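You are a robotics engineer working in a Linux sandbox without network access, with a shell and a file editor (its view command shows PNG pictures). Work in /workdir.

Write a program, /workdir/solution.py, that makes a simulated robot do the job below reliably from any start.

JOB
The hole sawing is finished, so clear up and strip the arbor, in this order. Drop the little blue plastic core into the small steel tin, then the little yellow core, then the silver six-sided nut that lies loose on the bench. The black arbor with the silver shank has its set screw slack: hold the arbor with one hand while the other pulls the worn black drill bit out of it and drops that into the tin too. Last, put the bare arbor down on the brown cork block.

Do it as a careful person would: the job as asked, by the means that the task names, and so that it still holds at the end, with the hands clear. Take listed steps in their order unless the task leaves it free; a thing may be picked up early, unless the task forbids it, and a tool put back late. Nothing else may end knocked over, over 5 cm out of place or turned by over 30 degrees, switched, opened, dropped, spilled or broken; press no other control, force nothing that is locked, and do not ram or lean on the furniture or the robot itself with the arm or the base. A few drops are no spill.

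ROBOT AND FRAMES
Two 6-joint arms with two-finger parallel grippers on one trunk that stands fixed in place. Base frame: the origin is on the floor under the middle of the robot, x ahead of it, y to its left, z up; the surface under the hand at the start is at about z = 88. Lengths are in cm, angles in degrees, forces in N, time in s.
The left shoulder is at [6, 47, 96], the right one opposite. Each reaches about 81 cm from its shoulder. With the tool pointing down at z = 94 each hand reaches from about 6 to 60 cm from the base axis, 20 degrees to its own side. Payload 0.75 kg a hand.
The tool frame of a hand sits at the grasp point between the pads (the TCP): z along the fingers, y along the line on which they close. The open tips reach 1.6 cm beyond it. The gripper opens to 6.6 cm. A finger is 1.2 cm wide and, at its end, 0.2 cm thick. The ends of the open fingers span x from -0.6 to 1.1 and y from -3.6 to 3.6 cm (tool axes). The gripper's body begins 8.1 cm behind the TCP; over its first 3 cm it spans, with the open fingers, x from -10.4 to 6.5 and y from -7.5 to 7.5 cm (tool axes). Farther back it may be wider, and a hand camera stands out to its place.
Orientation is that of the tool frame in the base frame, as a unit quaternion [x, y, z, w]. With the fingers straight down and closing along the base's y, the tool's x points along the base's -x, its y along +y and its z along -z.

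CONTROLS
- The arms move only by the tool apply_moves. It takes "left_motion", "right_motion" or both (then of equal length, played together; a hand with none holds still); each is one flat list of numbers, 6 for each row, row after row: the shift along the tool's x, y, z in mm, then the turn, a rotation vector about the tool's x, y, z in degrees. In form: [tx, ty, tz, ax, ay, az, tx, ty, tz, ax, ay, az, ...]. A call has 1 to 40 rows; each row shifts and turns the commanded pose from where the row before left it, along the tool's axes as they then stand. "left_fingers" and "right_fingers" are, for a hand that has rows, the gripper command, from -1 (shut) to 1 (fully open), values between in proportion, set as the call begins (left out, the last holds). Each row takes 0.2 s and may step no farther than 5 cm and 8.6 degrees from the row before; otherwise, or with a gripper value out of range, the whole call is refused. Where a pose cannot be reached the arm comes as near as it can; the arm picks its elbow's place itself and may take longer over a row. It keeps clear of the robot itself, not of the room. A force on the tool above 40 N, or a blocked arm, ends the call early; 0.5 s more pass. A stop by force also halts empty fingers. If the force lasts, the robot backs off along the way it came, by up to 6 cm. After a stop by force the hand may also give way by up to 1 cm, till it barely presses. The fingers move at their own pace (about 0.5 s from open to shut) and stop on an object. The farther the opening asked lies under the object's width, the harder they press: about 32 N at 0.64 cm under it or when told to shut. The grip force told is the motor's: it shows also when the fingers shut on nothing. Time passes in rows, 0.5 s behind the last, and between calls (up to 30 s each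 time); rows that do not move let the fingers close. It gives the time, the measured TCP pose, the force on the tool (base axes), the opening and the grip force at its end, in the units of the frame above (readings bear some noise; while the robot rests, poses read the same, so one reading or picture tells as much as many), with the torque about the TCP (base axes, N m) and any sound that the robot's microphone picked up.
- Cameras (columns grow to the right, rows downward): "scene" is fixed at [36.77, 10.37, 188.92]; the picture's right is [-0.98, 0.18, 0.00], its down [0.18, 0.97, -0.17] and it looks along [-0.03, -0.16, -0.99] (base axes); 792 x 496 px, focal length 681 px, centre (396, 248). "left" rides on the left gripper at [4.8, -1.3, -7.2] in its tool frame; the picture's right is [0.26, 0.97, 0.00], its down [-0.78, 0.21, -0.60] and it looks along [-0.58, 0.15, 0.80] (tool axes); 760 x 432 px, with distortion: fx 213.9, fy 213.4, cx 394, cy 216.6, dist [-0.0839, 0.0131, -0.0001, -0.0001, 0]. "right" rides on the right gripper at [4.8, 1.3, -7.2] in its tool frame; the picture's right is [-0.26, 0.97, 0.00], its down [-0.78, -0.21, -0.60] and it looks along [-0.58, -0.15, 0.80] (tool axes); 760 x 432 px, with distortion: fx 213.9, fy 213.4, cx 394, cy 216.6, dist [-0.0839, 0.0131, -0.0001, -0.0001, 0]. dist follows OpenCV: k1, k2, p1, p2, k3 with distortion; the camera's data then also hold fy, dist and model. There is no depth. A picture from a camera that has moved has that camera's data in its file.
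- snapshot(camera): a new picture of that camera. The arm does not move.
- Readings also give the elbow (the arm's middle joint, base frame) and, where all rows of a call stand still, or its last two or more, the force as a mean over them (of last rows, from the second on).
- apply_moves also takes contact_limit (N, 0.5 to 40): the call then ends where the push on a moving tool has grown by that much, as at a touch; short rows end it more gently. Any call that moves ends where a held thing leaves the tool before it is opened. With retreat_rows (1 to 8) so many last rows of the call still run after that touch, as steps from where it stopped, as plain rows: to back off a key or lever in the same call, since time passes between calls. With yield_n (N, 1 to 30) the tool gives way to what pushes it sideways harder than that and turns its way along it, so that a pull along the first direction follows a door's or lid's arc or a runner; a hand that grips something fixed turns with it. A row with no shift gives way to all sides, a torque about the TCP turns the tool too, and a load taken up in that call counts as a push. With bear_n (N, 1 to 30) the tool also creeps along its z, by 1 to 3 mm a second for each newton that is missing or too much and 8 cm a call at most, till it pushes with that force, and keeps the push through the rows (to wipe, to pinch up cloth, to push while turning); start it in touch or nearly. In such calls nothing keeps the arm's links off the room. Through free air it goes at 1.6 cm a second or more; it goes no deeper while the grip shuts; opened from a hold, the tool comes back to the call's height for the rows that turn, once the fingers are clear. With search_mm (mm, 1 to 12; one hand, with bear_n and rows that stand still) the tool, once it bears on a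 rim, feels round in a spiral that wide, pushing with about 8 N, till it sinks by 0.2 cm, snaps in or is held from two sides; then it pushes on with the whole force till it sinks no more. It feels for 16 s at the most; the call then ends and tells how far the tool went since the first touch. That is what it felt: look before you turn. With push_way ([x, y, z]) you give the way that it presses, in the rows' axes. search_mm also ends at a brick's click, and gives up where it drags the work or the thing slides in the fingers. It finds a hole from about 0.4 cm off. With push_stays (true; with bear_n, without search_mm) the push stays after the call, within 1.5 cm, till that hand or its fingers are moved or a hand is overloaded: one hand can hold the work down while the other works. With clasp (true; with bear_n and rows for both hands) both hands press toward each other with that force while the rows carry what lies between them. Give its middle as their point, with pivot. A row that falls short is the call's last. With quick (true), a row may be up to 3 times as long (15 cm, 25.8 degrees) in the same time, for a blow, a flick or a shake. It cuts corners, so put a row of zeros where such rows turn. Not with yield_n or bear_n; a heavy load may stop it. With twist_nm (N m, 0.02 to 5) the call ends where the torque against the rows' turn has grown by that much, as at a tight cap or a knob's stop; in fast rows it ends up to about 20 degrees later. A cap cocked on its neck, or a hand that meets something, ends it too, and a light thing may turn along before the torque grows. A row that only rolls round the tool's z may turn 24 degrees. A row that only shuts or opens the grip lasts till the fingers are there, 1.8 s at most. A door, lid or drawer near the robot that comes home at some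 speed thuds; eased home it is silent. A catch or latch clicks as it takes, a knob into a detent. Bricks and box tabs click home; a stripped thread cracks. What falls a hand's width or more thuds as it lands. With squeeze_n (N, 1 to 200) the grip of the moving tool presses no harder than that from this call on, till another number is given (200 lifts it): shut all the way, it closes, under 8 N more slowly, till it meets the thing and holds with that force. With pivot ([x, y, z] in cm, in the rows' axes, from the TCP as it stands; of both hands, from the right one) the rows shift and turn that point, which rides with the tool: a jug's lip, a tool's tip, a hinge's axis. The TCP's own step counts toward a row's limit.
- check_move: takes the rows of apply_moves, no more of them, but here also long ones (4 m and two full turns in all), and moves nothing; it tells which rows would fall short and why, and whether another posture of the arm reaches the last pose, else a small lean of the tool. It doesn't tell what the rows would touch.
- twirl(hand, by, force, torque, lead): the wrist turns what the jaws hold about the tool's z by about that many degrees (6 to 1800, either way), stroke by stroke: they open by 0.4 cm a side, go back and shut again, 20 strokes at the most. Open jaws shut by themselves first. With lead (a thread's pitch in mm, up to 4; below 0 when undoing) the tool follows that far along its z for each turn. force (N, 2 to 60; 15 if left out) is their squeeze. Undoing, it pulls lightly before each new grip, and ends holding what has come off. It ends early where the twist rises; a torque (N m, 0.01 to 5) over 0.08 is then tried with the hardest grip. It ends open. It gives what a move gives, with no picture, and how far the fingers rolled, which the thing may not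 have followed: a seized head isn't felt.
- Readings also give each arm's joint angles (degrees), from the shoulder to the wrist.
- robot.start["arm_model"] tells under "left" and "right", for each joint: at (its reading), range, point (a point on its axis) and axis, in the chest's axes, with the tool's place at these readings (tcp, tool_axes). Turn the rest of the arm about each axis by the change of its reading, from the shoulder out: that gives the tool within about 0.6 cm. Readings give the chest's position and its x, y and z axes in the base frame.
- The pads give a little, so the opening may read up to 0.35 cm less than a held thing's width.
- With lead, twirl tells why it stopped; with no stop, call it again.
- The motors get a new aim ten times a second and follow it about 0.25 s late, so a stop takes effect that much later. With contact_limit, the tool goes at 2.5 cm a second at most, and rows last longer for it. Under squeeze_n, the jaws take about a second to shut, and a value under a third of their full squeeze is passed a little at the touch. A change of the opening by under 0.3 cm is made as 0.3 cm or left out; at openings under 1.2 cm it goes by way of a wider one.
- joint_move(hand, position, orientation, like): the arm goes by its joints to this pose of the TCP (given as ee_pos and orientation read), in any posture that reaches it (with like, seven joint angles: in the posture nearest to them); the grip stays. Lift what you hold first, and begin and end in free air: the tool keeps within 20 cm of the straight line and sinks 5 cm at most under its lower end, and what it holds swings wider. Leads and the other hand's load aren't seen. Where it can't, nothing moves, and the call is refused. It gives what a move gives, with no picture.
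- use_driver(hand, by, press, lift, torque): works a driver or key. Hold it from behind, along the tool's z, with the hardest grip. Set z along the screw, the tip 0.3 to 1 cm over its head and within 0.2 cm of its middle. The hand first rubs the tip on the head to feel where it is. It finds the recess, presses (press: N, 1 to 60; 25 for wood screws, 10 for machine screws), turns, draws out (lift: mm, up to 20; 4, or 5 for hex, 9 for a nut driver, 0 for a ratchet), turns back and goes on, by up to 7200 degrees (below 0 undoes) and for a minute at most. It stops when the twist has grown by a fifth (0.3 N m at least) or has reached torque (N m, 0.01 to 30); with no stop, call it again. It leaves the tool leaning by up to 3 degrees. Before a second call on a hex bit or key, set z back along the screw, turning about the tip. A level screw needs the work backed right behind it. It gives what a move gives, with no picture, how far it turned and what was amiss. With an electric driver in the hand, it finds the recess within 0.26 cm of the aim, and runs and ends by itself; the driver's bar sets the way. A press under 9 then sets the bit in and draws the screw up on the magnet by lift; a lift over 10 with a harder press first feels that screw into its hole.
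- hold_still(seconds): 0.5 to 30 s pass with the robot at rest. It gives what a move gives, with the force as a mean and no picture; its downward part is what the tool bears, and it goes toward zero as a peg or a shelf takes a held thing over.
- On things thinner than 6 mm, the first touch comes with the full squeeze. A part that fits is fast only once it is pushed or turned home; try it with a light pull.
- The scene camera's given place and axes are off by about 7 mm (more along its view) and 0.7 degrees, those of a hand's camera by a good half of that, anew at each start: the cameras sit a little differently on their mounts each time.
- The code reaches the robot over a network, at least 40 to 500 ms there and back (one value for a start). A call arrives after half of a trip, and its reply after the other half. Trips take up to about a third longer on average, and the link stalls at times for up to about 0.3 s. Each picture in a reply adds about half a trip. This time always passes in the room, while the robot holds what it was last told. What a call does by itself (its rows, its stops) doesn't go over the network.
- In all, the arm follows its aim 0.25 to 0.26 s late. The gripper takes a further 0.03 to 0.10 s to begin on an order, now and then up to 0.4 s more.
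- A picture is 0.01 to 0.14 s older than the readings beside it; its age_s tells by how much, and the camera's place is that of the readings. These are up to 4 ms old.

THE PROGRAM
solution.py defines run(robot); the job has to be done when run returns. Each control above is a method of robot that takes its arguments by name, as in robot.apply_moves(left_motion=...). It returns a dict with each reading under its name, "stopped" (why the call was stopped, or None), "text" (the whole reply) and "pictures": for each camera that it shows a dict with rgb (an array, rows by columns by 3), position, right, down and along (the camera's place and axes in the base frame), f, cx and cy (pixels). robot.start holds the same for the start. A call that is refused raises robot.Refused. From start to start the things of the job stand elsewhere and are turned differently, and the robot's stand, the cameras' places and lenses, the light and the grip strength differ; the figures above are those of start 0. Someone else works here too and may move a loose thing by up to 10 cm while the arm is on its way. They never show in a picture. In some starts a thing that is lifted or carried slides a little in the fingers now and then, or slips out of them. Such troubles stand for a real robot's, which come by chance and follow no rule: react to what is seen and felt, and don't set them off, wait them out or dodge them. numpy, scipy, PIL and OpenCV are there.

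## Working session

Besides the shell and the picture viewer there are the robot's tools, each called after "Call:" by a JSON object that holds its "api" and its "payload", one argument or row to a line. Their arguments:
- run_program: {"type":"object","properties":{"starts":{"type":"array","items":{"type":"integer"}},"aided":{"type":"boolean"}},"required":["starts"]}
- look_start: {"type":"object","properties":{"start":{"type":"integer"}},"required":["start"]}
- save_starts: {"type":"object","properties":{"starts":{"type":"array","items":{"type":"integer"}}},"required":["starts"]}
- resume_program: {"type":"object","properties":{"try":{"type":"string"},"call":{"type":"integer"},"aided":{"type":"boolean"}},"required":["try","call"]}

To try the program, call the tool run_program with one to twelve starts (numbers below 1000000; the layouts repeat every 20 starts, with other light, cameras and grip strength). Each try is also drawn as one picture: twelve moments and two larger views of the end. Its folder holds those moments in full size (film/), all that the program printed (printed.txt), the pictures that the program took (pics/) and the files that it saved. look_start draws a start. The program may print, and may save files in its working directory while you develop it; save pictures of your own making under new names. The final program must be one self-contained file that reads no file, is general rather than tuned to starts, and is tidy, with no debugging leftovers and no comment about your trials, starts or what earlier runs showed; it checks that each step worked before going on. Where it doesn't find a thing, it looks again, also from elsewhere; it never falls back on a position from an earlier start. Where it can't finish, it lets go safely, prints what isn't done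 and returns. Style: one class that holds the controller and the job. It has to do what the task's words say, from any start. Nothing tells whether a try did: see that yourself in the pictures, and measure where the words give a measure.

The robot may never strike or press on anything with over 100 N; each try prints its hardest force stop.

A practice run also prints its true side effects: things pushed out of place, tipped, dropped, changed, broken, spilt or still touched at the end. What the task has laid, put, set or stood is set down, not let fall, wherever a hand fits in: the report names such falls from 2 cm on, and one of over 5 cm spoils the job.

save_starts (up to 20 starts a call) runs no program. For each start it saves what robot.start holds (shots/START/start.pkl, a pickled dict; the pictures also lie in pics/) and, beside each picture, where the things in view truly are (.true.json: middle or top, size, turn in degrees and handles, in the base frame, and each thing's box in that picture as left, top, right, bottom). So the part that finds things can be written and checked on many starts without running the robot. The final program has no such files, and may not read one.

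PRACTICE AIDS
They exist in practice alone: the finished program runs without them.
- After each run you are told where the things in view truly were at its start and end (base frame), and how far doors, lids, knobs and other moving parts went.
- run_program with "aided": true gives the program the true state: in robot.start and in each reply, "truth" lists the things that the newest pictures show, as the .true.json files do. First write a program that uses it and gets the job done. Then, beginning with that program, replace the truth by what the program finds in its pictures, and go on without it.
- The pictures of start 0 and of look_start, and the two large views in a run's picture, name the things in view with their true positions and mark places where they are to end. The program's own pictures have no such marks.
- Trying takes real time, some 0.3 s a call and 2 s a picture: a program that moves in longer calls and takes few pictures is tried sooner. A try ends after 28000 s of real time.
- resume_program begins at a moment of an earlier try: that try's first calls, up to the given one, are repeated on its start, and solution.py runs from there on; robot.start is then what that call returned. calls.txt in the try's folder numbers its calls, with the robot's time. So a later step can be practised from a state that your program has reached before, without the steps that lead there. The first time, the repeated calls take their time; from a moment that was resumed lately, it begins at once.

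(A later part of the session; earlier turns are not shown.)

Call:
{"api": "run_program", "payload": {
  "starts": [0,1,2,3,4,11],
  "aided": true
}}

```text
start 0: the program ran to its end; ended at 355 s after 199 calls; force stops 0; side effects: none; picture: runs/009_start0/film.png
truly, at the start (base frame, cm): plastic core offcut middle [34.6, -10.8, 89.0], turned 109.0 degrees; small tin middle [56.2, -21.9, 91.0], turned 9.0 degrees; plastic core offcut middle [45.0, -27.5, 89.0], turned 12.0 degrees; arbor nut middle [29.9, -11.9, 88.3], turned -174.0 degrees; drill arbor middle [50.0, -9.0, 89.4], turned 0.0 degrees; worn pilot drill bit middle [50.0, -13.3, 90.2], turned 0.0 degrees; sanding block middle [34.9, 15.5, 89.5], turned 140.0 degrees; arbor set screw middle [50.0, -9.5, 90.9], turned to 540.0 degrees (shut 0.0, open 540.0); nut middle [55.5, -23.7, 88.8], turned 49.0 degrees; nut middle [55.0, -20.4, 88.8], turned 29.0 degrees; nut middle [58.1, -21.6, 88.8], turned 9.0 degrees; steel washer middle [60.0, 0.0, 88.1], turned -90.0 degrees; yellow carriage wheel middle [65.0, -34.0, 89.5], turned 0.0 degrees; ball bearing middle [60.0, 19.0, 88.5], turned -90.0 degrees; loose bearing's inner race middle [60.0, 19.0, 88.5], turned to -0.0 degrees (shut 0.0, open 360.0); fixings drawer middle [48.8, -31.0, 74.9], slid to 0.0 (shut 0.0, open 34.0)
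truly, at the end (base frame, cm): plastic core offcut middle [54.1, -22.3, 89.3], turned 31.0 degrees; small tin middle [56.2, -21.9, 91.0], turned 9.0 degrees; plastic core offcut middle [57.4, -23.7, 89.3], turned 5.0 degrees; arbor nut middle [56.7, -21.4, 89.3], turned -58.0 degrees; drill arbor middle [35.3, 16.3, 92.3], turned 56.0 degrees; worn pilot drill bit middle [55.5, -22.0, 91.5], turned 159.0 degrees; sanding block middle [35.5, 16.3, 89.5], turned 140.0 degrees; arbor set screw middle [35.4, 15.4, 93.6], turned to 540.0 degrees (shut 0.0, open 540.0)
truly, parts that move: arbor set screw turns from 0 (shut) to 540 (open) degrees: 540 at the start, 540 to 540 on the way, 540 at the end; loose bearing's inner race turns from 0 (shut) to 360 (open) degrees: -0 at the start, -0 to -0 on the way, -0 at the end; fixings drawer slides from 0 (shut) to 340 (open) mm: 0 at the start, 0 to 0 on the way, 0 at the end; bit drawer slides from 0 (shut) to 340 (open) mm: 0 at the start, 0 to 0 on the way, 0 at the end
Trying again: the arbor seems out of reach

start 1: the program ran to its end; ended at 515 s after 212 calls; force stops 0; side effects: none; picture: runs/009_start1/film.png
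truly, at the start (base frame, cm): plastic core offcut middle [29.5, -10.3, 89.0], turned -113.0 degrees; small tin middle [49.9, -11.7, 91.0], turned -98.0 degrees; plastic core offcut middle [39.2, -0.7, 89.0], turned -7.0 degrees; arbor nut middle [25.8, 7.1, 88.3], turned 6.0 degrees; drill arbor middle [45.0, 6.0, 89.4], turned 0.0 degrees; worn pilot drill bit middle [45.0, 1.7, 90.2], turned 0.0 degrees; sanding block middle [37.2, 36.1, 89.5], turned 28.0 degrees; nut middle [49.6, -13.6, 88.8], turned -98.0 degrees; nut middle [51.7, -11.0, 88.8], turned -78.0 degrees; steel washer middle [55.0, 15.0, 88.1], turned -90.0 degrees; steel washer middle [56.2, 11.3, 88.1], turned -90.0 degrees; steel washer middle [55.0, 7.6, 88.1], turned -90.0 degrees; loose bearing's inner race middle [55.0, 34.0, 88.5], turned to -0.0 degrees (shut 0.0, open 360.0); ball bearing middle [55.0, 34.0, 88.5], turned -90.0 degrees; yellow carriage wheel middle [60.0, -19.0, 89.5], turned 0.0 degrees; fixings drawer middle [43.8, -16.0, 74.9], slid to 0.0 (shut 0.0, open 34.0)
truly, at the end (base frame, cm): plastic core offcut middle [50.3, -11.9, 89.3], turned -127.0 degrees; small tin middle [49.9, -11.7, 91.0], turned -98.0 degrees; plastic core offcut middle [48.6, -13.4, 90.1], turned 157.0 degrees; arbor nut middle [25.8, 7.1, 88.3], turned 6.0 degrees; drill arbor middle [45.0, 6.0, 89.4], turned 0.0 degrees; worn pilot drill bit middle [45.0, 1.7, 90.2], turned 0.0 degrees; sanding block middle [37.2, 36.1, 89.5], turned 28.0 degrees; fixings drawer middle [43.8, -16.0, 74.9], slid to 0.0 (shut 0.0, open 34.0); nut middle [51.9, -10.8, 88.8], turned -81.0 degrees
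truly, parts that move: loose bearing's inner race turns from 0 (shut) to 360 (open) degrees: -0 at the start, -0 to -0 on the way, -0 at the end; fixings drawer slides from 0 (shut) to 340 (open) mm: 0 at the start, 0 to 0 on the way, 0 at the end; arbor set screw turns from 0 (shut) to 540 (open) degrees: 540 at the start, 540 to 540 on the way, 540 at the end; sanding disc turns from 0 (shut) to 360 (open) degrees: 0 at the start, 0 to 0 on the way, 0 at the end; sander switch turns from -13 (shut) to 13 (open) degrees: -13 at the start, -13 to -13 on the way, -13 at the end; bit drawer slides from 0 (shut) to 340 (open) mm: 0 at the start, 0 to 0 on the way, 0 at the end; drill vice handle turns from 0 (shut) to 1800 (open) degrees: 0 at the start, 0 to 0 on the way, 0 at the end; drill vice jaw slides from 0 (shut) to 20 (open) mm: 0 at the start, 0 to 0 on the way, 0 at the end
Trying again: the right hand does not see the nut where it was
Trying again: the right hand does not see the nut where it was
Trying again: the right hand does not see the nut where it was
Trying again: the right hand does not see the nut where it was
Trying again: the right hand does not see the nut where it was
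Trying again: the right hand does not see the nut where it was
Trying again: the right hand does not see the nut where it was
Trying again: the right hand does not see the nut where it was
Trying again: the right hand does not see the nut where it was
Trying again: the right hand does not see the nut where it was
Trying again: the right hand does not see the nut where it was
Trying again: the right hand does not see the nut where it was
Trying again: the right hand does not see the nut where it was
Trying again: the right hand does not see the nut where it was
Giving up: too many tries. Not done: the nut is not in the tin; the bit is not out of the arbor; the bit is not in the tin; the arbor is not on the cork block.

start 2: the program ran to its end; ended at 391 s after 192 calls; force stops 0; side effects: none; picture: runs/009_start2/film.png
truly, at the start (base frame, cm): plastic core offcut middle [43.2, -17.6, 89.0], turned -140.0 degrees; small tin middle [56.6, -23.5, 91.0], turned 108.0 degrees; plastic core offcut middle [39.0, -7.7, 89.0], turned 116.0 degrees; arbor nut middle [48.3, 0.7, 88.3], turned -150.0 degrees; drill arbor middle [50.0, -9.0, 89.4], turned 0.0 degrees; worn pilot drill bit middle [50.0, -13.3, 90.2], turned 0.0 degrees; sanding block middle [44.9, 15.5, 89.5], turned 177.0 degrees; nut middle [55.3, -24.9, 88.8], turned 128.0 degrees; nut middle [56.0, -21.7, 88.8], turned 108.0 degrees; nut middle [58.5, -23.9, 88.8], turned 148.0 degrees; steel washer middle [60.0, 0.0, 88.1], turned -90.0 degrees; ball bearing middle [60.0, 19.0, 88.5], turned -90.0 degrees; loose bearing's inner race middle [60.0, 19.0, 88.5], turned to -0.0 degrees (shut 0.0, open 360.0); steel washer middle [61.2, -3.7, 88.1], turned -90.0 degrees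; steel washer middle [60.0, -7.4, 88.1], turned -90.0 degrees; fixings drawer middle [48.8, -31.0, 74.9], slid to 0.0 (shut 0.0, open 34.0)
truly, at the end (base frame, cm): plastic core offcut middle [54.7, -26.1, 90.2], turned 159.0 degrees; small tin middle [56.2, -24.1, 91.0], turned 108.0 degrees; plastic core offcut middle [56.4, -23.8, 90.7], turned 151.0 degrees; arbor nut middle [56.2, -24.0, 89.5], turned 90.0 degrees; drill arbor middle [44.3, 15.5, 92.4], turned 86.0 degrees; worn pilot drill bit middle [55.7, -25.1, 91.6], turned 64.0 degrees; sanding block middle [44.9, 15.5, 89.5], turned 177.0 degrees; arbor set screw middle [44.9, 15.5, 93.9], turned to 540.0 degrees (shut 0.0, open 540.0)
truly, parts that move: loose bearing's inner race turns from 0 (shut) to 360 (open) degrees: -0 at the start, -0 to -0 on the way, -0 at the end; fixings drawer slides from 0 (shut) to 340 (open) mm: 0 at the start, 0 to 0 on the way, 0 at the end; arbor set screw turns from 0 (shut) to 540 (open) degrees: 540 at the start, 540 to 540 on the way, 540 at the end; bit drawer slides from 0 (shut) to 340 (open) mm: 0 at the start, 0 to 0 on the way, 0 at the end
Trying again: the right hand does not see the arbor where it was
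Trying again: the right hand does not see the arbor where it was
Trying again: the right hand does not see the arbor where it was

start 3: the program ran to its end; ended at 314 s after 170 calls; force stops 0; side effects: none; picture: runs/009_start3/film.png
truly, at the start (base frame, cm): plastic core offcut middle [29.3, -2.8, 89.0], turned -25.0 degrees; small tin middle [53.4, -30.1, 91.0], turned -133.0 degrees; plastic core offcut middle [54.0, -8.6, 89.0], turned 78.0 degrees; arbor nut middle [44.7, -7.9, 88.3], turned -89.0 degrees; drill arbor middle [50.0, -9.0, 89.4], turned 0.0 degrees; worn pilot drill bit middle [50.0, -13.3, 90.2], turned 0.0 degrees; sanding block middle [42.5, 21.2, 89.5], turned 153.0 degrees; press ram middle [65.0, 55.0, 109.9], slid to -0.0 (shut 0.0, open 6.0); press lever middle [72.6, 49.7, 119.3], turned to -0.0 degrees (shut 0.0, open 125.0); nut middle [52.1, -31.5, 88.8], turned -133.0 degrees; nut middle [55.2, -30.5, 88.8], turned -113.0 degrees; white carriage wheel middle [62.0, 29.0, 89.5], turned -90.0 degrees; steel washer middle [60.0, -7.4, 88.1], turned -90.0 degrees; steel washer middle [61.2, -3.7, 88.1], turned -90.0 degrees; steel washer middle [60.0, 0.0, 88.1], turned -90.0 degrees; loose bearing's inner race middle [60.0, 19.0, 88.5], turned to -0.0 degrees (shut 0.0, open 360.0)
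truly, at the end (base frame, cm): plastic core offcut middle [53.4, -30.0, 89.7], turned -90.0 degrees; small tin middle [53.4, -30.1, 91.0], turned -133.0 degrees; plastic core offcut middle [53.9, -32.2, 89.3], turned 168.0 degrees; arbor nut middle [51.0, -29.8, 89.6], turned -101.0 degrees; drill arbor middle [41.7, 19.9, 92.3], turned 155.0 degrees; worn pilot drill bit middle [54.1, -30.8, 91.6], turned 149.0 degrees; sanding block middle [42.6, 21.3, 89.5], turned 153.0 degrees; arbor set screw middle [41.9, 18.3, 92.4], turned to 540.0 degrees (shut 0.0, open 540.0); nut middle [52.1, -31.6, 88.8], turned -133.0 degrees
truly, parts that move: press ram slides from 0 (shut) to 60 (open) mm: -0 at the start, -0 to -0 on the way, -0 at the end; press lever turns from 0 (shut) to 125 (open) degrees: -0 at the start, -0 to -0 on the way, -0 at the end; loose bearing's inner race turns from 0 (shut) to 360 (open) degrees: -0 at the start, -0 to -0 on the way, -0 at the end; fixings drawer slides from 0 (shut) to 340 (open) mm: 0 at the start, 0 to 0 on the way, 0 at the end; bit drawer slides from 0 (shut) to 340 (open) mm: 0 at the start, 0 to 0 on the way, 0 at the end; drill vice handle turns from 0 (shut) to 1800 (open) degrees: 0 at the start, 0 to 0 on the way, 0 at the end; sander switch turns from -13 (shut) to 13 (open) degrees: -13 at the start, -13 to -13 on the way, -13 at the end; arbor set screw turns from 0 (shut) to 540 (open) degrees: 540 at the start, 540 to 540 on the way, 540 at the end
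Trying again: the arbor seems out of reach
Trying again: the arbor seems out of reach
Trying again: the arbor seems out of reach

start 4: the program ran to its end; ended at 241 s after 133 calls; force stops 0; side effects: none; picture: runs/009_start4/film.png
truly, at the start (base frame, cm): plastic core offcut middle [23.8, -8.1, 89.0], turned -58.0 degrees; small tin middle [52.2, -17.8, 91.0], turned -76.0 degrees; plastic core offcut middle [45.7, 4.0, 89.0], turned 101.0 degrees; arbor nut middle [39.0, 3.5, 88.3], turned -96.0 degrees; drill arbor middle [45.0, -4.0, 89.4], turned 0.0 degrees; worn pilot drill bit middle [45.0, -8.3, 90.2], turned 0.0 degrees; sanding block middle [42.5, 25.1, 89.5], turned 30.0 degrees; arbor set screw middle [45.0, -4.5, 90.9], turned to 540.0 degrees (shut 0.0, open 540.0); nut middle [50.4, -17.3, 88.8], turned -36.0 degrees; nut middle [53.6, -16.5, 88.8], turned -56.0 degrees; nut middle [52.7, -19.7, 88.8], turned -76.0 degrees; steel washer middle [55.0, -2.4, 88.1], turned -90.0 degrees; steel washer middle [55.0, 5.0, 88.1], turned -90.0 degrees; steel washer middle [56.2, 1.3, 88.1], turned -90.0 degrees; ball bearing middle [55.0, 24.0, 88.5], turned -90.0 degrees; loose bearing's inner race middle [55.0, 24.0, 88.5], turned to -0.0 degrees (shut 0.0, open 360.0)
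truly, at the end (base frame, cm): plastic core offcut middle [52.7, -17.9, 89.3], turned 71.0 degrees; small tin middle [52.2, -17.8, 91.0], turned -76.0 degrees; plastic core offcut middle [50.8, -19.3, 89.3], turned 76.0 degrees; arbor nut middle [51.4, -18.2, 90.6], turned -85.0 degrees; drill arbor middle [42.2, 24.8, 92.3], turned 127.0 degrees; worn pilot drill bit middle [51.6, -17.3, 92.1], turned 111.0 degrees; sanding block middle [42.6, 25.1, 89.5], turned 30.0 degrees; arbor set screw middle [43.2, 24.6, 93.6], turned to 540.0 degrees (shut 0.0, open 540.0); nut middle [50.4, -17.3, 88.8], turned -36.0 degrees; nut middle [52.7, -19.7, 88.8], turned -76.0 degrees; fixings drawer middle [43.8, -26.0, 74.9], slid to 0.0 (shut 0.0, open 34.0)
truly, parts that move: arbor set screw turns from 0 (shut) to 540 (open) degrees: 540 at the start, 540 to 540 on the way, 540 at the end; loose bearing's inner race turns from 0 (shut) to 360 (open) degrees: -0 at the start, -0 to -0 on the way, -0 at the end; fixings drawer slides from 0 (shut) to 340 (open) mm: 0 at the start, 0 to 0 on the way, 0 at the end; fitted bearing's inner race turns from 0 (shut) to 360 (open) degrees: -0 at the start, -0 to -0 on the way, -0 at the end
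Trying again: the right hand does not see the nut where it was

start 11: the program ran to its end; ended at 251 s after 138 calls; force stops 0; side effects: none; picture: runs/009_start11/film.png
truly, at the start (base frame, cm): plastic core offcut middle [29.9, 4.8, 89.0], turned 68.0 degrees; small tin middle [61.7, -7.8, 91.0], turned 108.0 degrees; plastic core offcut middle [45.0, 12.8, 89.0], turned -96.0 degrees; arbor nut middle [33.7, 15.6, 88.3], turned 138.0 degrees; drill arbor middle [45.0, 6.0, 89.4], turned 0.0 degrees; worn pilot drill bit middle [45.0, 1.7, 90.2], turned 0.0 degrees; sanding block middle [38.3, 26.9, 89.5], turned 158.0 degrees; arbor set screw middle [45.0, 5.5, 90.9], turned to 540.0 degrees (shut 0.0, open 540.0); countersink chuck middle [60.0, -56.0, 114.4], turned to 0.0 degrees (shut 0.0, open 360.0); drill vice handle middle [60.0, -44.1, 102.6], turned to 0.0 degrees (shut 0.0, open 1800.0); drill quill middle [60.0, -56.0, 126.5], slid to -0.0 (shut 0.0, open 6.5); drill vice jaw middle [60.0, -50.5, 102.2], slid to 0.0 (shut 0.0, open 2.0); steel washer middle [55.0, 15.0, 88.1], turned -90.0 degrees; steel washer middle [56.2, 11.3, 88.1], turned -90.0 degrees; steel washer middle [55.0, 7.6, 88.1], turned -90.0 degrees; loose bearing's inner race middle [55.0, 34.0, 88.5], turned to -0.0 degrees (shut 0.0, open 360.0)
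truly, at the end (base frame, cm): plastic core offcut middle [59.6, -7.3, 89.3], turned 145.0 degrees; small tin middle [61.7, -7.8, 91.0], turned 108.0 degrees; plastic core offcut middle [63.4, -6.4, 89.3], turned -63.0 degrees; arbor nut middle [62.8, -9.4, 89.3], turned 48.0 degrees; drill arbor middle [36.8, 26.5, 92.3], turned 165.0 degrees; worn pilot drill bit middle [61.0, -9.4, 92.1], turned -178.0 degrees; sanding block middle [38.4, 26.9, 89.5], turned 157.0 degrees; arbor set screw middle [37.3, 25.0, 92.4], turned to 540.0 degrees (shut 0.0, open 540.0)
truly, parts that move: arbor set screw turns from 0 (shut) to 540 (open) degrees: 540 at the start, 539.5 to 540 on the way, 540 at the end; countersink chuck turns from 0 (shut) to 360 (open) degrees: 0 at the start, 0 to 0 on the way, 0 at the end; drill vice handle turns from 0 (shut) to 1800 (open) degrees: 0 at the start, 0 to 0 on the way, 0 at the end; drill quill slides from 0 (shut) to 65 (open) mm: -0 at the start, -0 to -0 on the way, -0 at the end; drill vice jaw slides from 0 (shut) to 20 (open) mm: 0 at the start, 0 to 0 on the way, 0 at the end; loose bearing's inner race turns from 0 (shut) to 360 (open) degrees: -0 at the start, -0 to -0 on the way, -0 at the end; fixings drawer slides from 0 (shut) to 340 (open) mm: 0 at the start, 0 to 0 on the way, 0 at the end; bit drawer slides from 0 (shut) to 340 (open) mm: 0 at the start, 0 to 0 on the way, 0 at the end
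Trying again: the right hand does not see the nut where it was
```

```bash
cd /workdir; ls; ls runs | tail -20; wc -l src/*.py; cat mk.sh; python3 dev/summ.py 009
```

```text
dev
mk.sh
pics
runs
shots
solution.py
src
start0
002_start0
003_start0
003_start7
006_start3
007_start17
008_start17
009_start0
009_start1
009_start11
009_start2
009_start3
009_start4
   92 src/a_head.py
   49 src/b_shapes.py
  121 src/b_zarm.py
  284 src/c_vision.py
  597 src/d_job.py
 1143 total
#!/bin/bash
cd /workdir
if [ "$1" = final ]; then cat src/*.py > solution.py; else cat src/*.py dev/wrap.py > solution.py; fi
python3 -c "import solution" && wc -l solution.py
009_start0 end t=355 calls 199  F27 bit r0.7 z3.5 arbor r0.2 z2.8 relays 2 min {'blue ': 0.79, 'tin': 0.69, 'yelloe': 0.83, 'nut': 0.82, 'arbor': 0.44, 'arbor bit': 0.48, 'cork ': 0.69}
  157 t=274 look_around arbor Fmax 0
  165 t=296 look_around arbor Fmax 0
  173 best_grip left arbor   -> [34.8 15.4 92.9] yaw -23 lean -0 strain 0.00 crowd 1.67
009_start1 end t=515 calls 212  F28 bit r14.3 z2.2 arbor r31.1 z-0.1 relays -1 min {'blue ': 0.83, 'tin': 0.77, 'yelloe': 0.77, 'nut': 0.0}
  !! sight the right hand does not see the nut where it was | 60 sight nut 0.00 like 0.00 [25.5  8.2 88.9 -1.2 -4.4 -3.5] d [-0.4  0.7 -0.4] err [-0.3  1.1  0.3]
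  !! sight the right hand does not see the nut where it was | 68 sight nut 0.00 like 0.00 [26.   7.5 89.4 61.9 -0.5  2.3] d [ 0.  -0.2 -0.1] err [0.2 0.4 0.7]
  !! sight the right hand does not see the nut where it was | 76 sight nut 0.15 like 0.19 [25.9  7.6 89.3  0.2  1.6  2.2] d [ 0.2 -0.6  0.5] err [0.1 0.5 0.6]
  !! sight the right hand does not see the nut where it was | 81 sight nut 0.01 like 0.01 [25.9  7.8 89.4 58.9 -0.9  1.7] d [ 0.3 -0.5  0.7] err [0.1 0.7 0.7]
  !! sight the right hand does not see the nut where it was | 86 sight nut 0.00 like 0.00 [25.2  9.5 88.4  2.2 -1.6 -4. ] d [-0.4  1.3 -0.3] err [-0.6  2.4 -0.2]
  !! sight the right hand does not see the nut where it was | 91 sight nut 0.00 like 0.00 [26.   7.8 89.3 60.4 -1.4  2.1] d [ 0.4 -0.4  0.6] err [0.2 0.7 0.6]
  94 t=190 look_around nut Fmax 15
  98 best_grip right nut   -> [ 62.9 -19.1  89.8] yaw 26 lean 25 strain 0.50 crowd 13.68
  !! sight the right hand does not see the nut where it was | 100 sight nut 0.00 like 0.00 [ 61.  -17.8  89.3  44.1  -1.3   0. ] d [-2.1  1.2  0.4] err [ 35.2 -24.9   0.7]
  103 t=216 look_around nut Fmax 14
  107 best_grip right nut   -> [ 63.  -19.1  89.7] yaw 30 lean 25 strain 0.54 crowd 14.82
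  !! sight the right hand does not see the nut where it was | 109 sight nut 0.00 like 0.00 [ 61.1 -17.6  89.3  43.3   0.8   1. ] d [-2.2  1.4  0.5] err [ 35.3 -24.7   0.7]
  112 t=242 look_around nut Fmax 14
  116 best_grip right nut   -> [ 63.  -19.1  89.8] yaw 30 lean 25 strain 0.54 crowd 13.93
  !! sight the right hand does not see the nut where it was | 118 sight nut 0.00 like 0.00 [ 61.2 -17.6  89.1  48.5  -1.    0.4] d [-2.   1.3  0.2] err [ 35.4 -24.7   0.4]
  121 t=268 look_around nut Fmax 8
  125 best_grip right nut   -> [ 62.8 -19.2  89.8] yaw 28 lean 30 strain 0.10 crowd 15.26
  !! sight the right hand does not see the nut where it was | 127 sight nut 0.03 like 0.05 [ 61.8 -17.7  89.1  45.3  -2.4   0.4] d [-1.3  1.3  0.1] err [ 36.  -24.8   0.4]
  130 t=294 look_around nut Fmax 7
  !! sight the right hand does not see the nut where it was | 147 sight nut 0.40 like 0.51 [25.8  7.5 89.3 60.4 -1.1  1.7] d [-0.  -0.2 -0.1] err [0.  0.4 0.7]
  152 t=348 look_around nut Fmax 15
  173 t=407 look_around nut Fmax 0
  177 best_grip right nut   -> [ 63.2 -19.1  89.6] yaw 36 lean 25 strain 0.64 crowd 15.49
  !! sight the right hand does not see the nut where it was | 179 sight nut 0.00 like 0.00 [ 60.9 -18.   89.5  22.9  -3.4   0.9] d [-2.6  0.9  0.8] err [ 35.1 -25.1   0.9]
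  182 t=433 look_around nut Fmax 12
  186 best_grip right nut   -> [ 63.  -19.1  89.8] yaw 30 lean 25 strain 0.53 crowd 14.82
  !! sight the right hand does not see the nut where it was | 188 sight nut 0.00 like 0.00 [ 61.2 -17.6  89.1  48.8  -1.1   0.2] d [-2.   1.4  0.2] err [ 35.4 -24.7   0.4]
  191 t=459 look_around nut Fmax 14
  !! sight the right hand does not see the nut where it was | 208 sight nut 0.00 like 0.00 [25.3 10.2 88.1  0.1  0.8 -3.5] d [-0.1  1.6 -0.3] err [-0.5  3.1 -0.6]
009_start11 end t=250 calls 138  F31 bit r1.7 z4.1 arbor r1.6 z2.8 relays 0 min {'blue ': 0.78, 'tin': 0.7, 'yelloe': 0.75, 'nut': 0.16, 'arbor': 0.67, 'arbor bit': 0.71, 'cork ': 0.67}
  17 best_release right   -> [61.1 -8.3 95.5] yaw 10 lean 55 strain 0.06 crowd 1.09
  33 best_grip right yellow core   -> [45.6 12.  89.8] yaw 45 lean 45 strain 1.26 crowd 3.03
  35 best_grip right yellow core   -> [45.5 12.4 89.1] yaw 60 lean 45 strain 1.18 crowd 3.72
  43 best_release right   -> [62.2 -9.6 95.5] yaw 50 lean 55 strain 0.04 crowd 1.20
  !! sight the right hand does not see the nut where it was | 64 sight nut 0.16 like 0.21 [33.6 15.6 88.  20.1 -0.7 -1.1] d [0.1 0.1 0.1] err [-0.1  0.  -0.7]
009_start2 end t=390 calls 192  F26 bit r1.1 z3.6 arbor r0.6 z2.9 relays 1 min {'blue ': 0.84, 'tin': 0.66, 'yelloe': 0.86, 'nut': 0.83, 'arbor': 0.27, 'arbor bit': 0.53, 'cork ': 0.74}
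  !! sight the right hand does not see the arbor where it was | 91 sight arbor 0.27 like 0.42 [ 50.3  -8.6  89.  269.6 -13.2   0.1] d [-0.4  0.  -0.2] err [ 0.3  0.4 -0.4]
  !! sight the right hand does not see the arbor where it was | 102 sight arbor 0.38 like 0.68 [ 50.1  -8.4  89.1 269.6 -11.8  -1.1] d [-0.2  0.3 -0.1] err [ 0.1  0.6 -0.3]
  !! sight the right hand does not see the arbor where it was | 113 sight arbor 0.33 like 0.56 [ 50.1  -8.5  89.1 270.2 -14.6   0.3] d [-0.2  0.2 -0.1] err [ 0.1  0.5 -0.3]
009_start3 end t=314 calls 170  F28 bit r1.0 z3.6 arbor r1.7 z2.8 relays 1 min {'blue ': 0.74, 'tin': 0.69, 'yelloe': 0.61, 'nut': 0.76, 'arbor': 0.45, 'arbor bit': 0.5, 'cork ': 0.71}
  30 best_grip right yellow core   -> [53.9 -8.3 89.9] yaw 15 lean 25 strain 0.26 crowd 1.14
  32 best_grip right yellow core   -> [54.3 -8.6 89.7] yaw 15 lean 25 strain 0.27 crowd 1.32
  147 t=248 look_around arbor Fmax 0
  155 t=271 look_around arbor Fmax 0
  163 t=292 look_around arbor Fmax 0
009_start4 end t=240 calls 133  F31 bit r0.8 z4.1 arbor r0.5 z2.8 relays 0 min {'blue ': 0.78, 'tin': 0.72, 'yelloe': 0.5, 'nut': 0.0, 'arbor': 0.66, 'arbor bit': 0.66, 'cork ': 0.79}
  !! sight the right hand does not see the nut where it was | 56 sight nut 0.00 like 0.00 [39.7  4.1 87.6 -6.3  6.  -1.4] d [ 0.6  0.2 -1.1] err [ 0.7  0.6 -1. ]
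```

```bash
cd /workdir; cat src/a_head.py src/b_shapes.py src/b_zarm.py
```

```text
"""Clears two cores, a nut and a worn drill bit into a tin and lays the arbor on a cork block.

The scene camera tells roughly where things lie. Before each grip and release a hand camera
measures the thing against the fingers, by fitting its outline to the picture. A thing that the
proper hand can't take is first passed to it by way of a free spot on the bench.

Lengths are in cm, angles in degrees. The place of a thing is [x, y, z, yaw, pitch, roll]; a pose
of a tool is its position and its axes. A mishap that is worth another try raises InterruptedError.
"""
from types import SimpleNamespace

import cv2
import numpy as np
from scipy.spatial.transform import Rotation

BENCH = 88.0
UP = np.array([0.0, 0.0, 1.0])


# ---------------------------------------------------------------- geometry

def length(v):
    return np.linalg.norm(v, axis=-1)


def unit(v):
    return v / (length(v)[..., None] + 1e-12)


def wrap(angle, period=360.0):
    return (angle + period / 2) % period - period / 2


def ramp(value, low, high):
    """0 up to low, 1 from high on."""
    return np.clip((value - low) / (high - low), 0, 1)


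def excess(value, limit, scale):
    """A cost that starts at the limit and is 1 one scale beyond it."""
    return np.maximum((value - limit) / scale, 0) ** 2


def grid(*values):
    """Every combination of the values, one to a row."""
    return np.stack(np.meshgrid(*values, indexing="ij"), -1).reshape(-1, len(values)).astype(float)


def turn(axis, angle):
    """Rotation matrices about x, y or z (axis 0, 1 or 2)."""
    angle = np.radians(angle)
    i, j = (axis + 1) % 3, (axis + 2) % 3
    matrix = np.zeros(np.shape(angle) + (3, 3))
    matrix[..., axis, axis] = 1
    matrix[..., i, i] = matrix[..., j, j] = np.cos(angle)
    matrix[..., j, i] = np.sin(angle)
    matrix[..., i, j] = -np.sin(angle)
    return matrix


def carried(points, position, axes):
    """Points of a body, for one or many poses of it."""
    return points @ np.swapaxes(axes, -1, -2) + position[..., None, :]


def axes_of(place):
    return turn(2, place[..., 3]) @ turn(1, place[..., 4]) @ turn(0, place[..., 5])


def place_of(position, axes):
    yaw = np.arctan2(axes[1, 0], axes[0, 0])
    pitch = np.arctan2(-axes[2, 0], np.hypot(axes[0, 0], axes[1, 0]))
    return np.r_[position, np.degrees([yaw, pitch, np.arctan2(axes[2, 1], axes[2, 2])])]


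def at_place(points, place):
    return carried(points, place[..., :3], axes_of(place))


def ring(radius, z=0.0, sides=24):
    angles = np.arange(sides) * 2 * np.pi / sides
    return np.c_[radius * np.cos(angles), radius * np.sin(angles), np.full(sides, z)]


def post(radius, low, high, sides=24):
    """Corners of an upright prism."""
    return np.r_[ring(radius, low, sides), ring(radius, high, sides)]


def rod(radius, low, high):
    """Corners of a cylinder along x."""
    return post(radius, low, high)[:, [2, 0, 1]]


# ---------------------------------------------------------------- the things

# How the inside of an outline differs from the bench, as weights of red, green and blue.
DARK, SHINY = np.array([[-1.0, -1, -1], [-3, 0, 4]])
BLUE, YELLOW, BROWN = np.array([[-4.0, 0, 4], [3, 3, -6], [8, 3, -8]])
STEEL = np.zeros(3)  # mirrors the room, so any difference counts


def shape(parts, solid=True, **facts):
    """parts: convex (corners, tint); a part without a tint only hides others.
    rests: the ways it can lie, as (height of its origin, pitch, yaws that look different).
    blob: from above it shows as (inner radius, outer radius, height, tint).
    opening: of the fingers that go for it. widths: the range that they read when they hold it.
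    depth: the tool's z at which they hold it."""
    corners = np.concatenate([part for part, _ in parts])
    return SimpleNamespace(parts=parts, corners=corners, solid=solid, **facts)


def core(tint):
    return shape([(post(0.95, -1, 1), tint)], rests=[(1.0, 0, [0]), (0.95, 90, range(0, 180, 20))],
                 blob=(0.55, 1.6, 1.7, tint), opening=4.2, widths=(1.45, 2.8), depth=0.8)


# The origin of a core or the bit is its middle, that of the nut, tin or cork the middle of its
# top. The arbor's is the middle of its black body, and its x runs toward the bit.
BIT_HALF, BIT_SEAT = 4.4, 3.8  # half the bit's length; where its middle sits in the arbor
TIN_RADIUS, TIN_HEIGHT, CORK_HEIGHT = 3.8, 6.0, 3.0
ARBOR = [(rod(0.57, -4.6, -1.2), STEEL), (rod(1.2, -1.2, 1.2), DARK),
         (rod(1.64, 1.2, 2.1), DARK), (rod(0.7, 2.1, 3.5), DARK)]
BIT_END = (rod(0.28, 3.5, BIT_SEAT + BIT_HALF), DARK)
SHAPES = {
    "blue core": core(BLUE),
    "yellow core": core(YELLOW),
    "nut": shape([(ring(1.386, 0, 6), STEEL), (ring(0.72), STEEL), (post(1.386, -0.7, 0, 6), STEEL)],
                 solid=False, rests=[(0.7, 0, range(0, 60, 10))], blob=(1.0, 1.9, 0.7, STEEL),
                 opening=4.6, widths=(2.0, 2.95), depth=1.25),
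    "tin": shape([(ring(TIN_RADIUS - 0.12), STEEL)], rests=[(TIN_HEIGHT, 0, [0])],
                 blob=(1.6, 6.0, 1.5, SHINY)),
    "cork block": shape([(grid([-5.5, 5.5], [-3.1, 3.1], [-CORK_HEIGHT, 0]), BROWN)],
                        rests=[(CORK_HEIGHT, 0, range(0, 180, 6))], blob=(1.8, 7.5, 3.0, BROWN)),
    "arbor": shape(ARBOR, rests=[(1.52, -11, range(0, 360, 10))], blob=(0.9, 3.0, 2.0, DARK),
                   opening=5.2, widths=(2.0, 2.8), depth=0.55),
    "arbor with bit": shape(ARBOR + [BIT_END]),
    "bit": shape([(rod(0.3, -BIT_HALF, BIT_HALF), DARK)], rests=[(0.3, 0, range(0, 180, 5))],
                 blob=(0.0, 0.9, 0.3, DARK), opening=3.2, widths=(0.14, 0.9), depth=1.25),
}
TIN_WALL = post(TIN_RADIUS, -TIN_HEIGHT, 0)


# ---------------------------------------------------------------- the arms

SHOULDERS = {"left": np.array([6.0, 47, 96]), "right": np.array([6.0, -47, 96])}
UPPER_ARM, FOREARM, HAND = 30.594, 30.0, 19.97
WRIST_AXES = np.array([[0.0, 0, -1], [0, 1, 0], [1, 0, 0]])
FINGERS_DOWN = np.diag([-1.0, 1, -1])
FULL_OPENING = 6.6
PAD_X = 0.3  # of the middle of the pads, in the tool frame
# Cross-sections of a finger in the tool frame: z, least x, greatest x, thickness.
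FINGER = np.array([[1.57, -0.17, 0.81, 0.15], [-1.5, -0.69, 1.47, 1.36], [-2.6, -0.9, 1.6, 1.8],
                   [-4.5, -1.6, 1.9, 3.4], [-6.0, -2.0, 2.0, 3.4]])
# The rail, the hand camera and the bracket opposite it, in the tool frame.
HAND_BODY = np.r_[grid([-2.5, 2.5], np.linspace(-7.5, 7.5, 9), [-8.1]),
                  grid([4.8], [-2.5, 0, 2.5], [-7.0]), grid([6.5], [-2.5, 0, 2.5], [-8.1, -11]),
                  grid([-10.6, -8.3, -6], [-2.2, 0, 2.2], [-8.5, -12.4])]


def facing(yaw, lean):
    """Axes of a tool that leans toward the yaw, with its camera behind and its pads level."""
    return turn(2, yaw) @ turn(1, -np.asarray(lean)) @ FINGERS_DOWN


def finger_parts(opening, first, last):
    """Corners of both fingers between two of their cross-sections."""
    return [np.array([[x, side * (opening / 2 + y), z] for z, x0, x1, thick in FINGER[first:last + 1]
                      for x in (x0, x1) for y in (0, thick)]) for side in (-1, 1)]


def finger_points(opening):
    """Points along the edges of both fingers."""
    corners = np.reshape(finger_parts(opening, 0, 4), (2, 5, 4, 3))
    return np.concatenate([corners[:, :-1] * (1 - share) + corners[:, 1:] * share
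                           for share in (0, 0.33, 0.67)]).reshape(-1, 3)


def joints_for(side, position, axes):
    """Azimuth, upper arm from the vertical, elbow bend, and the wrist's roll, pitch and spin."""
    wrist = position - HAND * axes[..., 2] - SHOULDERS[side]
    span = length(wrist)
    bend = np.arccos(np.clip((span ** 2 - UPPER_ARM ** 2 - FOREARM ** 2) / (2 * UPPER_ARM * FOREARM), -1, 1))
    upper = (np.arccos(wrist[..., 2] / span)
             - np.arctan2(FOREARM * np.sin(bend), UPPER_ARM + FOREARM * np.cos(bend)))
    azimuth, upper, bend = np.degrees([np.arctan2(wrist[..., 1], wrist[..., 0]), upper, bend])
    m = turn(1, 90 - upper - bend) @ turn(2, -azimuth) @ axes @ WRIST_AXES
    roll, pitch, spin = np.degrees([np.arctan2(m[..., 1, 0], -m[..., 2, 0]),
                                    np.arccos(np.clip(m[..., 0, 0], -1, 1)),
                                    np.arctan2(m[..., 0, 1], m[..., 0, 2])])
    return np.stack([azimuth, upper, bend, roll, pitch, spin], -1)


def pose_for(side, joints):
    azimuth, upper, bend, roll, pitch, spin = joints
    upper_arm = turn(2, azimuth) @ turn(1, upper - 90)
    forearm = upper_arm @ turn(1, bend)
    axes = forearm @ turn(0, roll) @ turn(1, pitch) @ turn(0, spin) @ WRIST_AXES.T
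    return SHOULDERS[side] + UPPER_ARM * upper_arm[:, 0] + FOREARM * forearm[:, 0] + HAND * axes[:, 2], axes


def strain(side, position, axes):
    """How hard poses are for the arm: 0 at ease, 1 near a limit."""
    span = length(position - HAND * axes[..., 2] - SHOULDERS[side])
    roll, pitch, spin = np.moveaxis(abs(joints_for(side, position, axes)[..., 3:]), -1, 0)
    return (excess(span, 53, 4.5) + excess(span, 57.5, 0.7) + excess(-span, -30, 6)
            + excess(roll, 100, 40) + excess(spin, 155, 10)
            + excess(pitch, 112, 8) + excess(-pitch, -28, 10))


def glide(side, start, end, step):
    """Poses that lead from one to another without winding the wrist up."""
    def numbers(position, axes):
        swing = unit(np.cross(-UP, axes[:, 2])) * np.arccos(np.clip(-axes[2, 2], -1, 1))
        level = Rotation.from_rotvec(-swing).as_matrix() @ axes
        outward = position - SHOULDERS[side]
        azimuth = np.degrees(np.arctan2(outward[1], outward[0]))
        yaw = np.degrees(np.arctan2(-level[1, 0], -level[0, 0]))
        spin = joints_for(side, position, axes)[5]
        return np.r_[position, np.degrees(swing), azimuth - spin + wrap(yaw - azimuth + spin)]

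    first, last = numbers(*start), numbers(*end)
    count = int(max(length((last - first)[:3]) / step, length((last - first)[3:]) / 5)) + 1
    path = np.linspace(first, last, count + 1)[1:]
    swings = Rotation.from_rotvec(path[:, 3:6], degrees=True).as_matrix()
    return path[:, :3], swings @ turn(2, path[:, 6]) @ FINGERS_DOWN


def rows_between(start, end):
    """The rows of apply_moves that take the commanded pose from one to the other."""
    shift, axes = end[0] - start[0], start[1]
    twist = Rotation.from_matrix(axes.T @ end[1]).as_rotvec(degrees=True)
    count = int(max(length(shift) / 4.5, length(twist) / 8)) + 1
    rows = []
    for _ in range(count):
        rows.append(np.r_[10 * shift @ axes, twist] / count)
        axes = axes @ Rotation.from_rotvec(twist / count, degrees=True).as_matrix()
    return rows


def grips(name, places, to_pull=False):
    """The tool poses that grip a thing, a row of choices for each of its places.
    to_pull: only those that hold the arbor from behind and leave room at its bit."""
    leans = [-20, -10, 0, 10, 20, 25, 30, 35, 40, 45]
    if to_pull:
        choices = grid([0], [30, 35, 40])
    elif name in ("arbor", "bit"):
        choices = grid([0, 180], leans[:-1])
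    else:
        lying = abs(places[..., 4]).max() > 45
        choices = grid(range(0, 360, 60 if name == "nut" else 90 if lying else 15), leans)
    offsets = np.zeros((len(choices), 3))
    offsets[:, 0] = {"arbor": -0.4, "bit": -2.5 * np.cos(np.radians(choices[:, 0]))}.get(name, 0)
    offsets[:, 2] = -0.35 if name == "nut" else 0
    axes = facing(places[..., None, 3] + choices[:, 0], choices[:, 1])
    return at_place(offsets, places) - axes @ [PAD_X, 0, SHAPES[name].depth], axes


def bit_grip(places):
    """The tool pose that grips the end of the bit, for places of the arbor."""
    axes = facing(places[..., 3], -42)
    return places[..., :3] + 6.3 * axes_of(places)[..., 0] - PAD_X * axes[..., 0], axes
```

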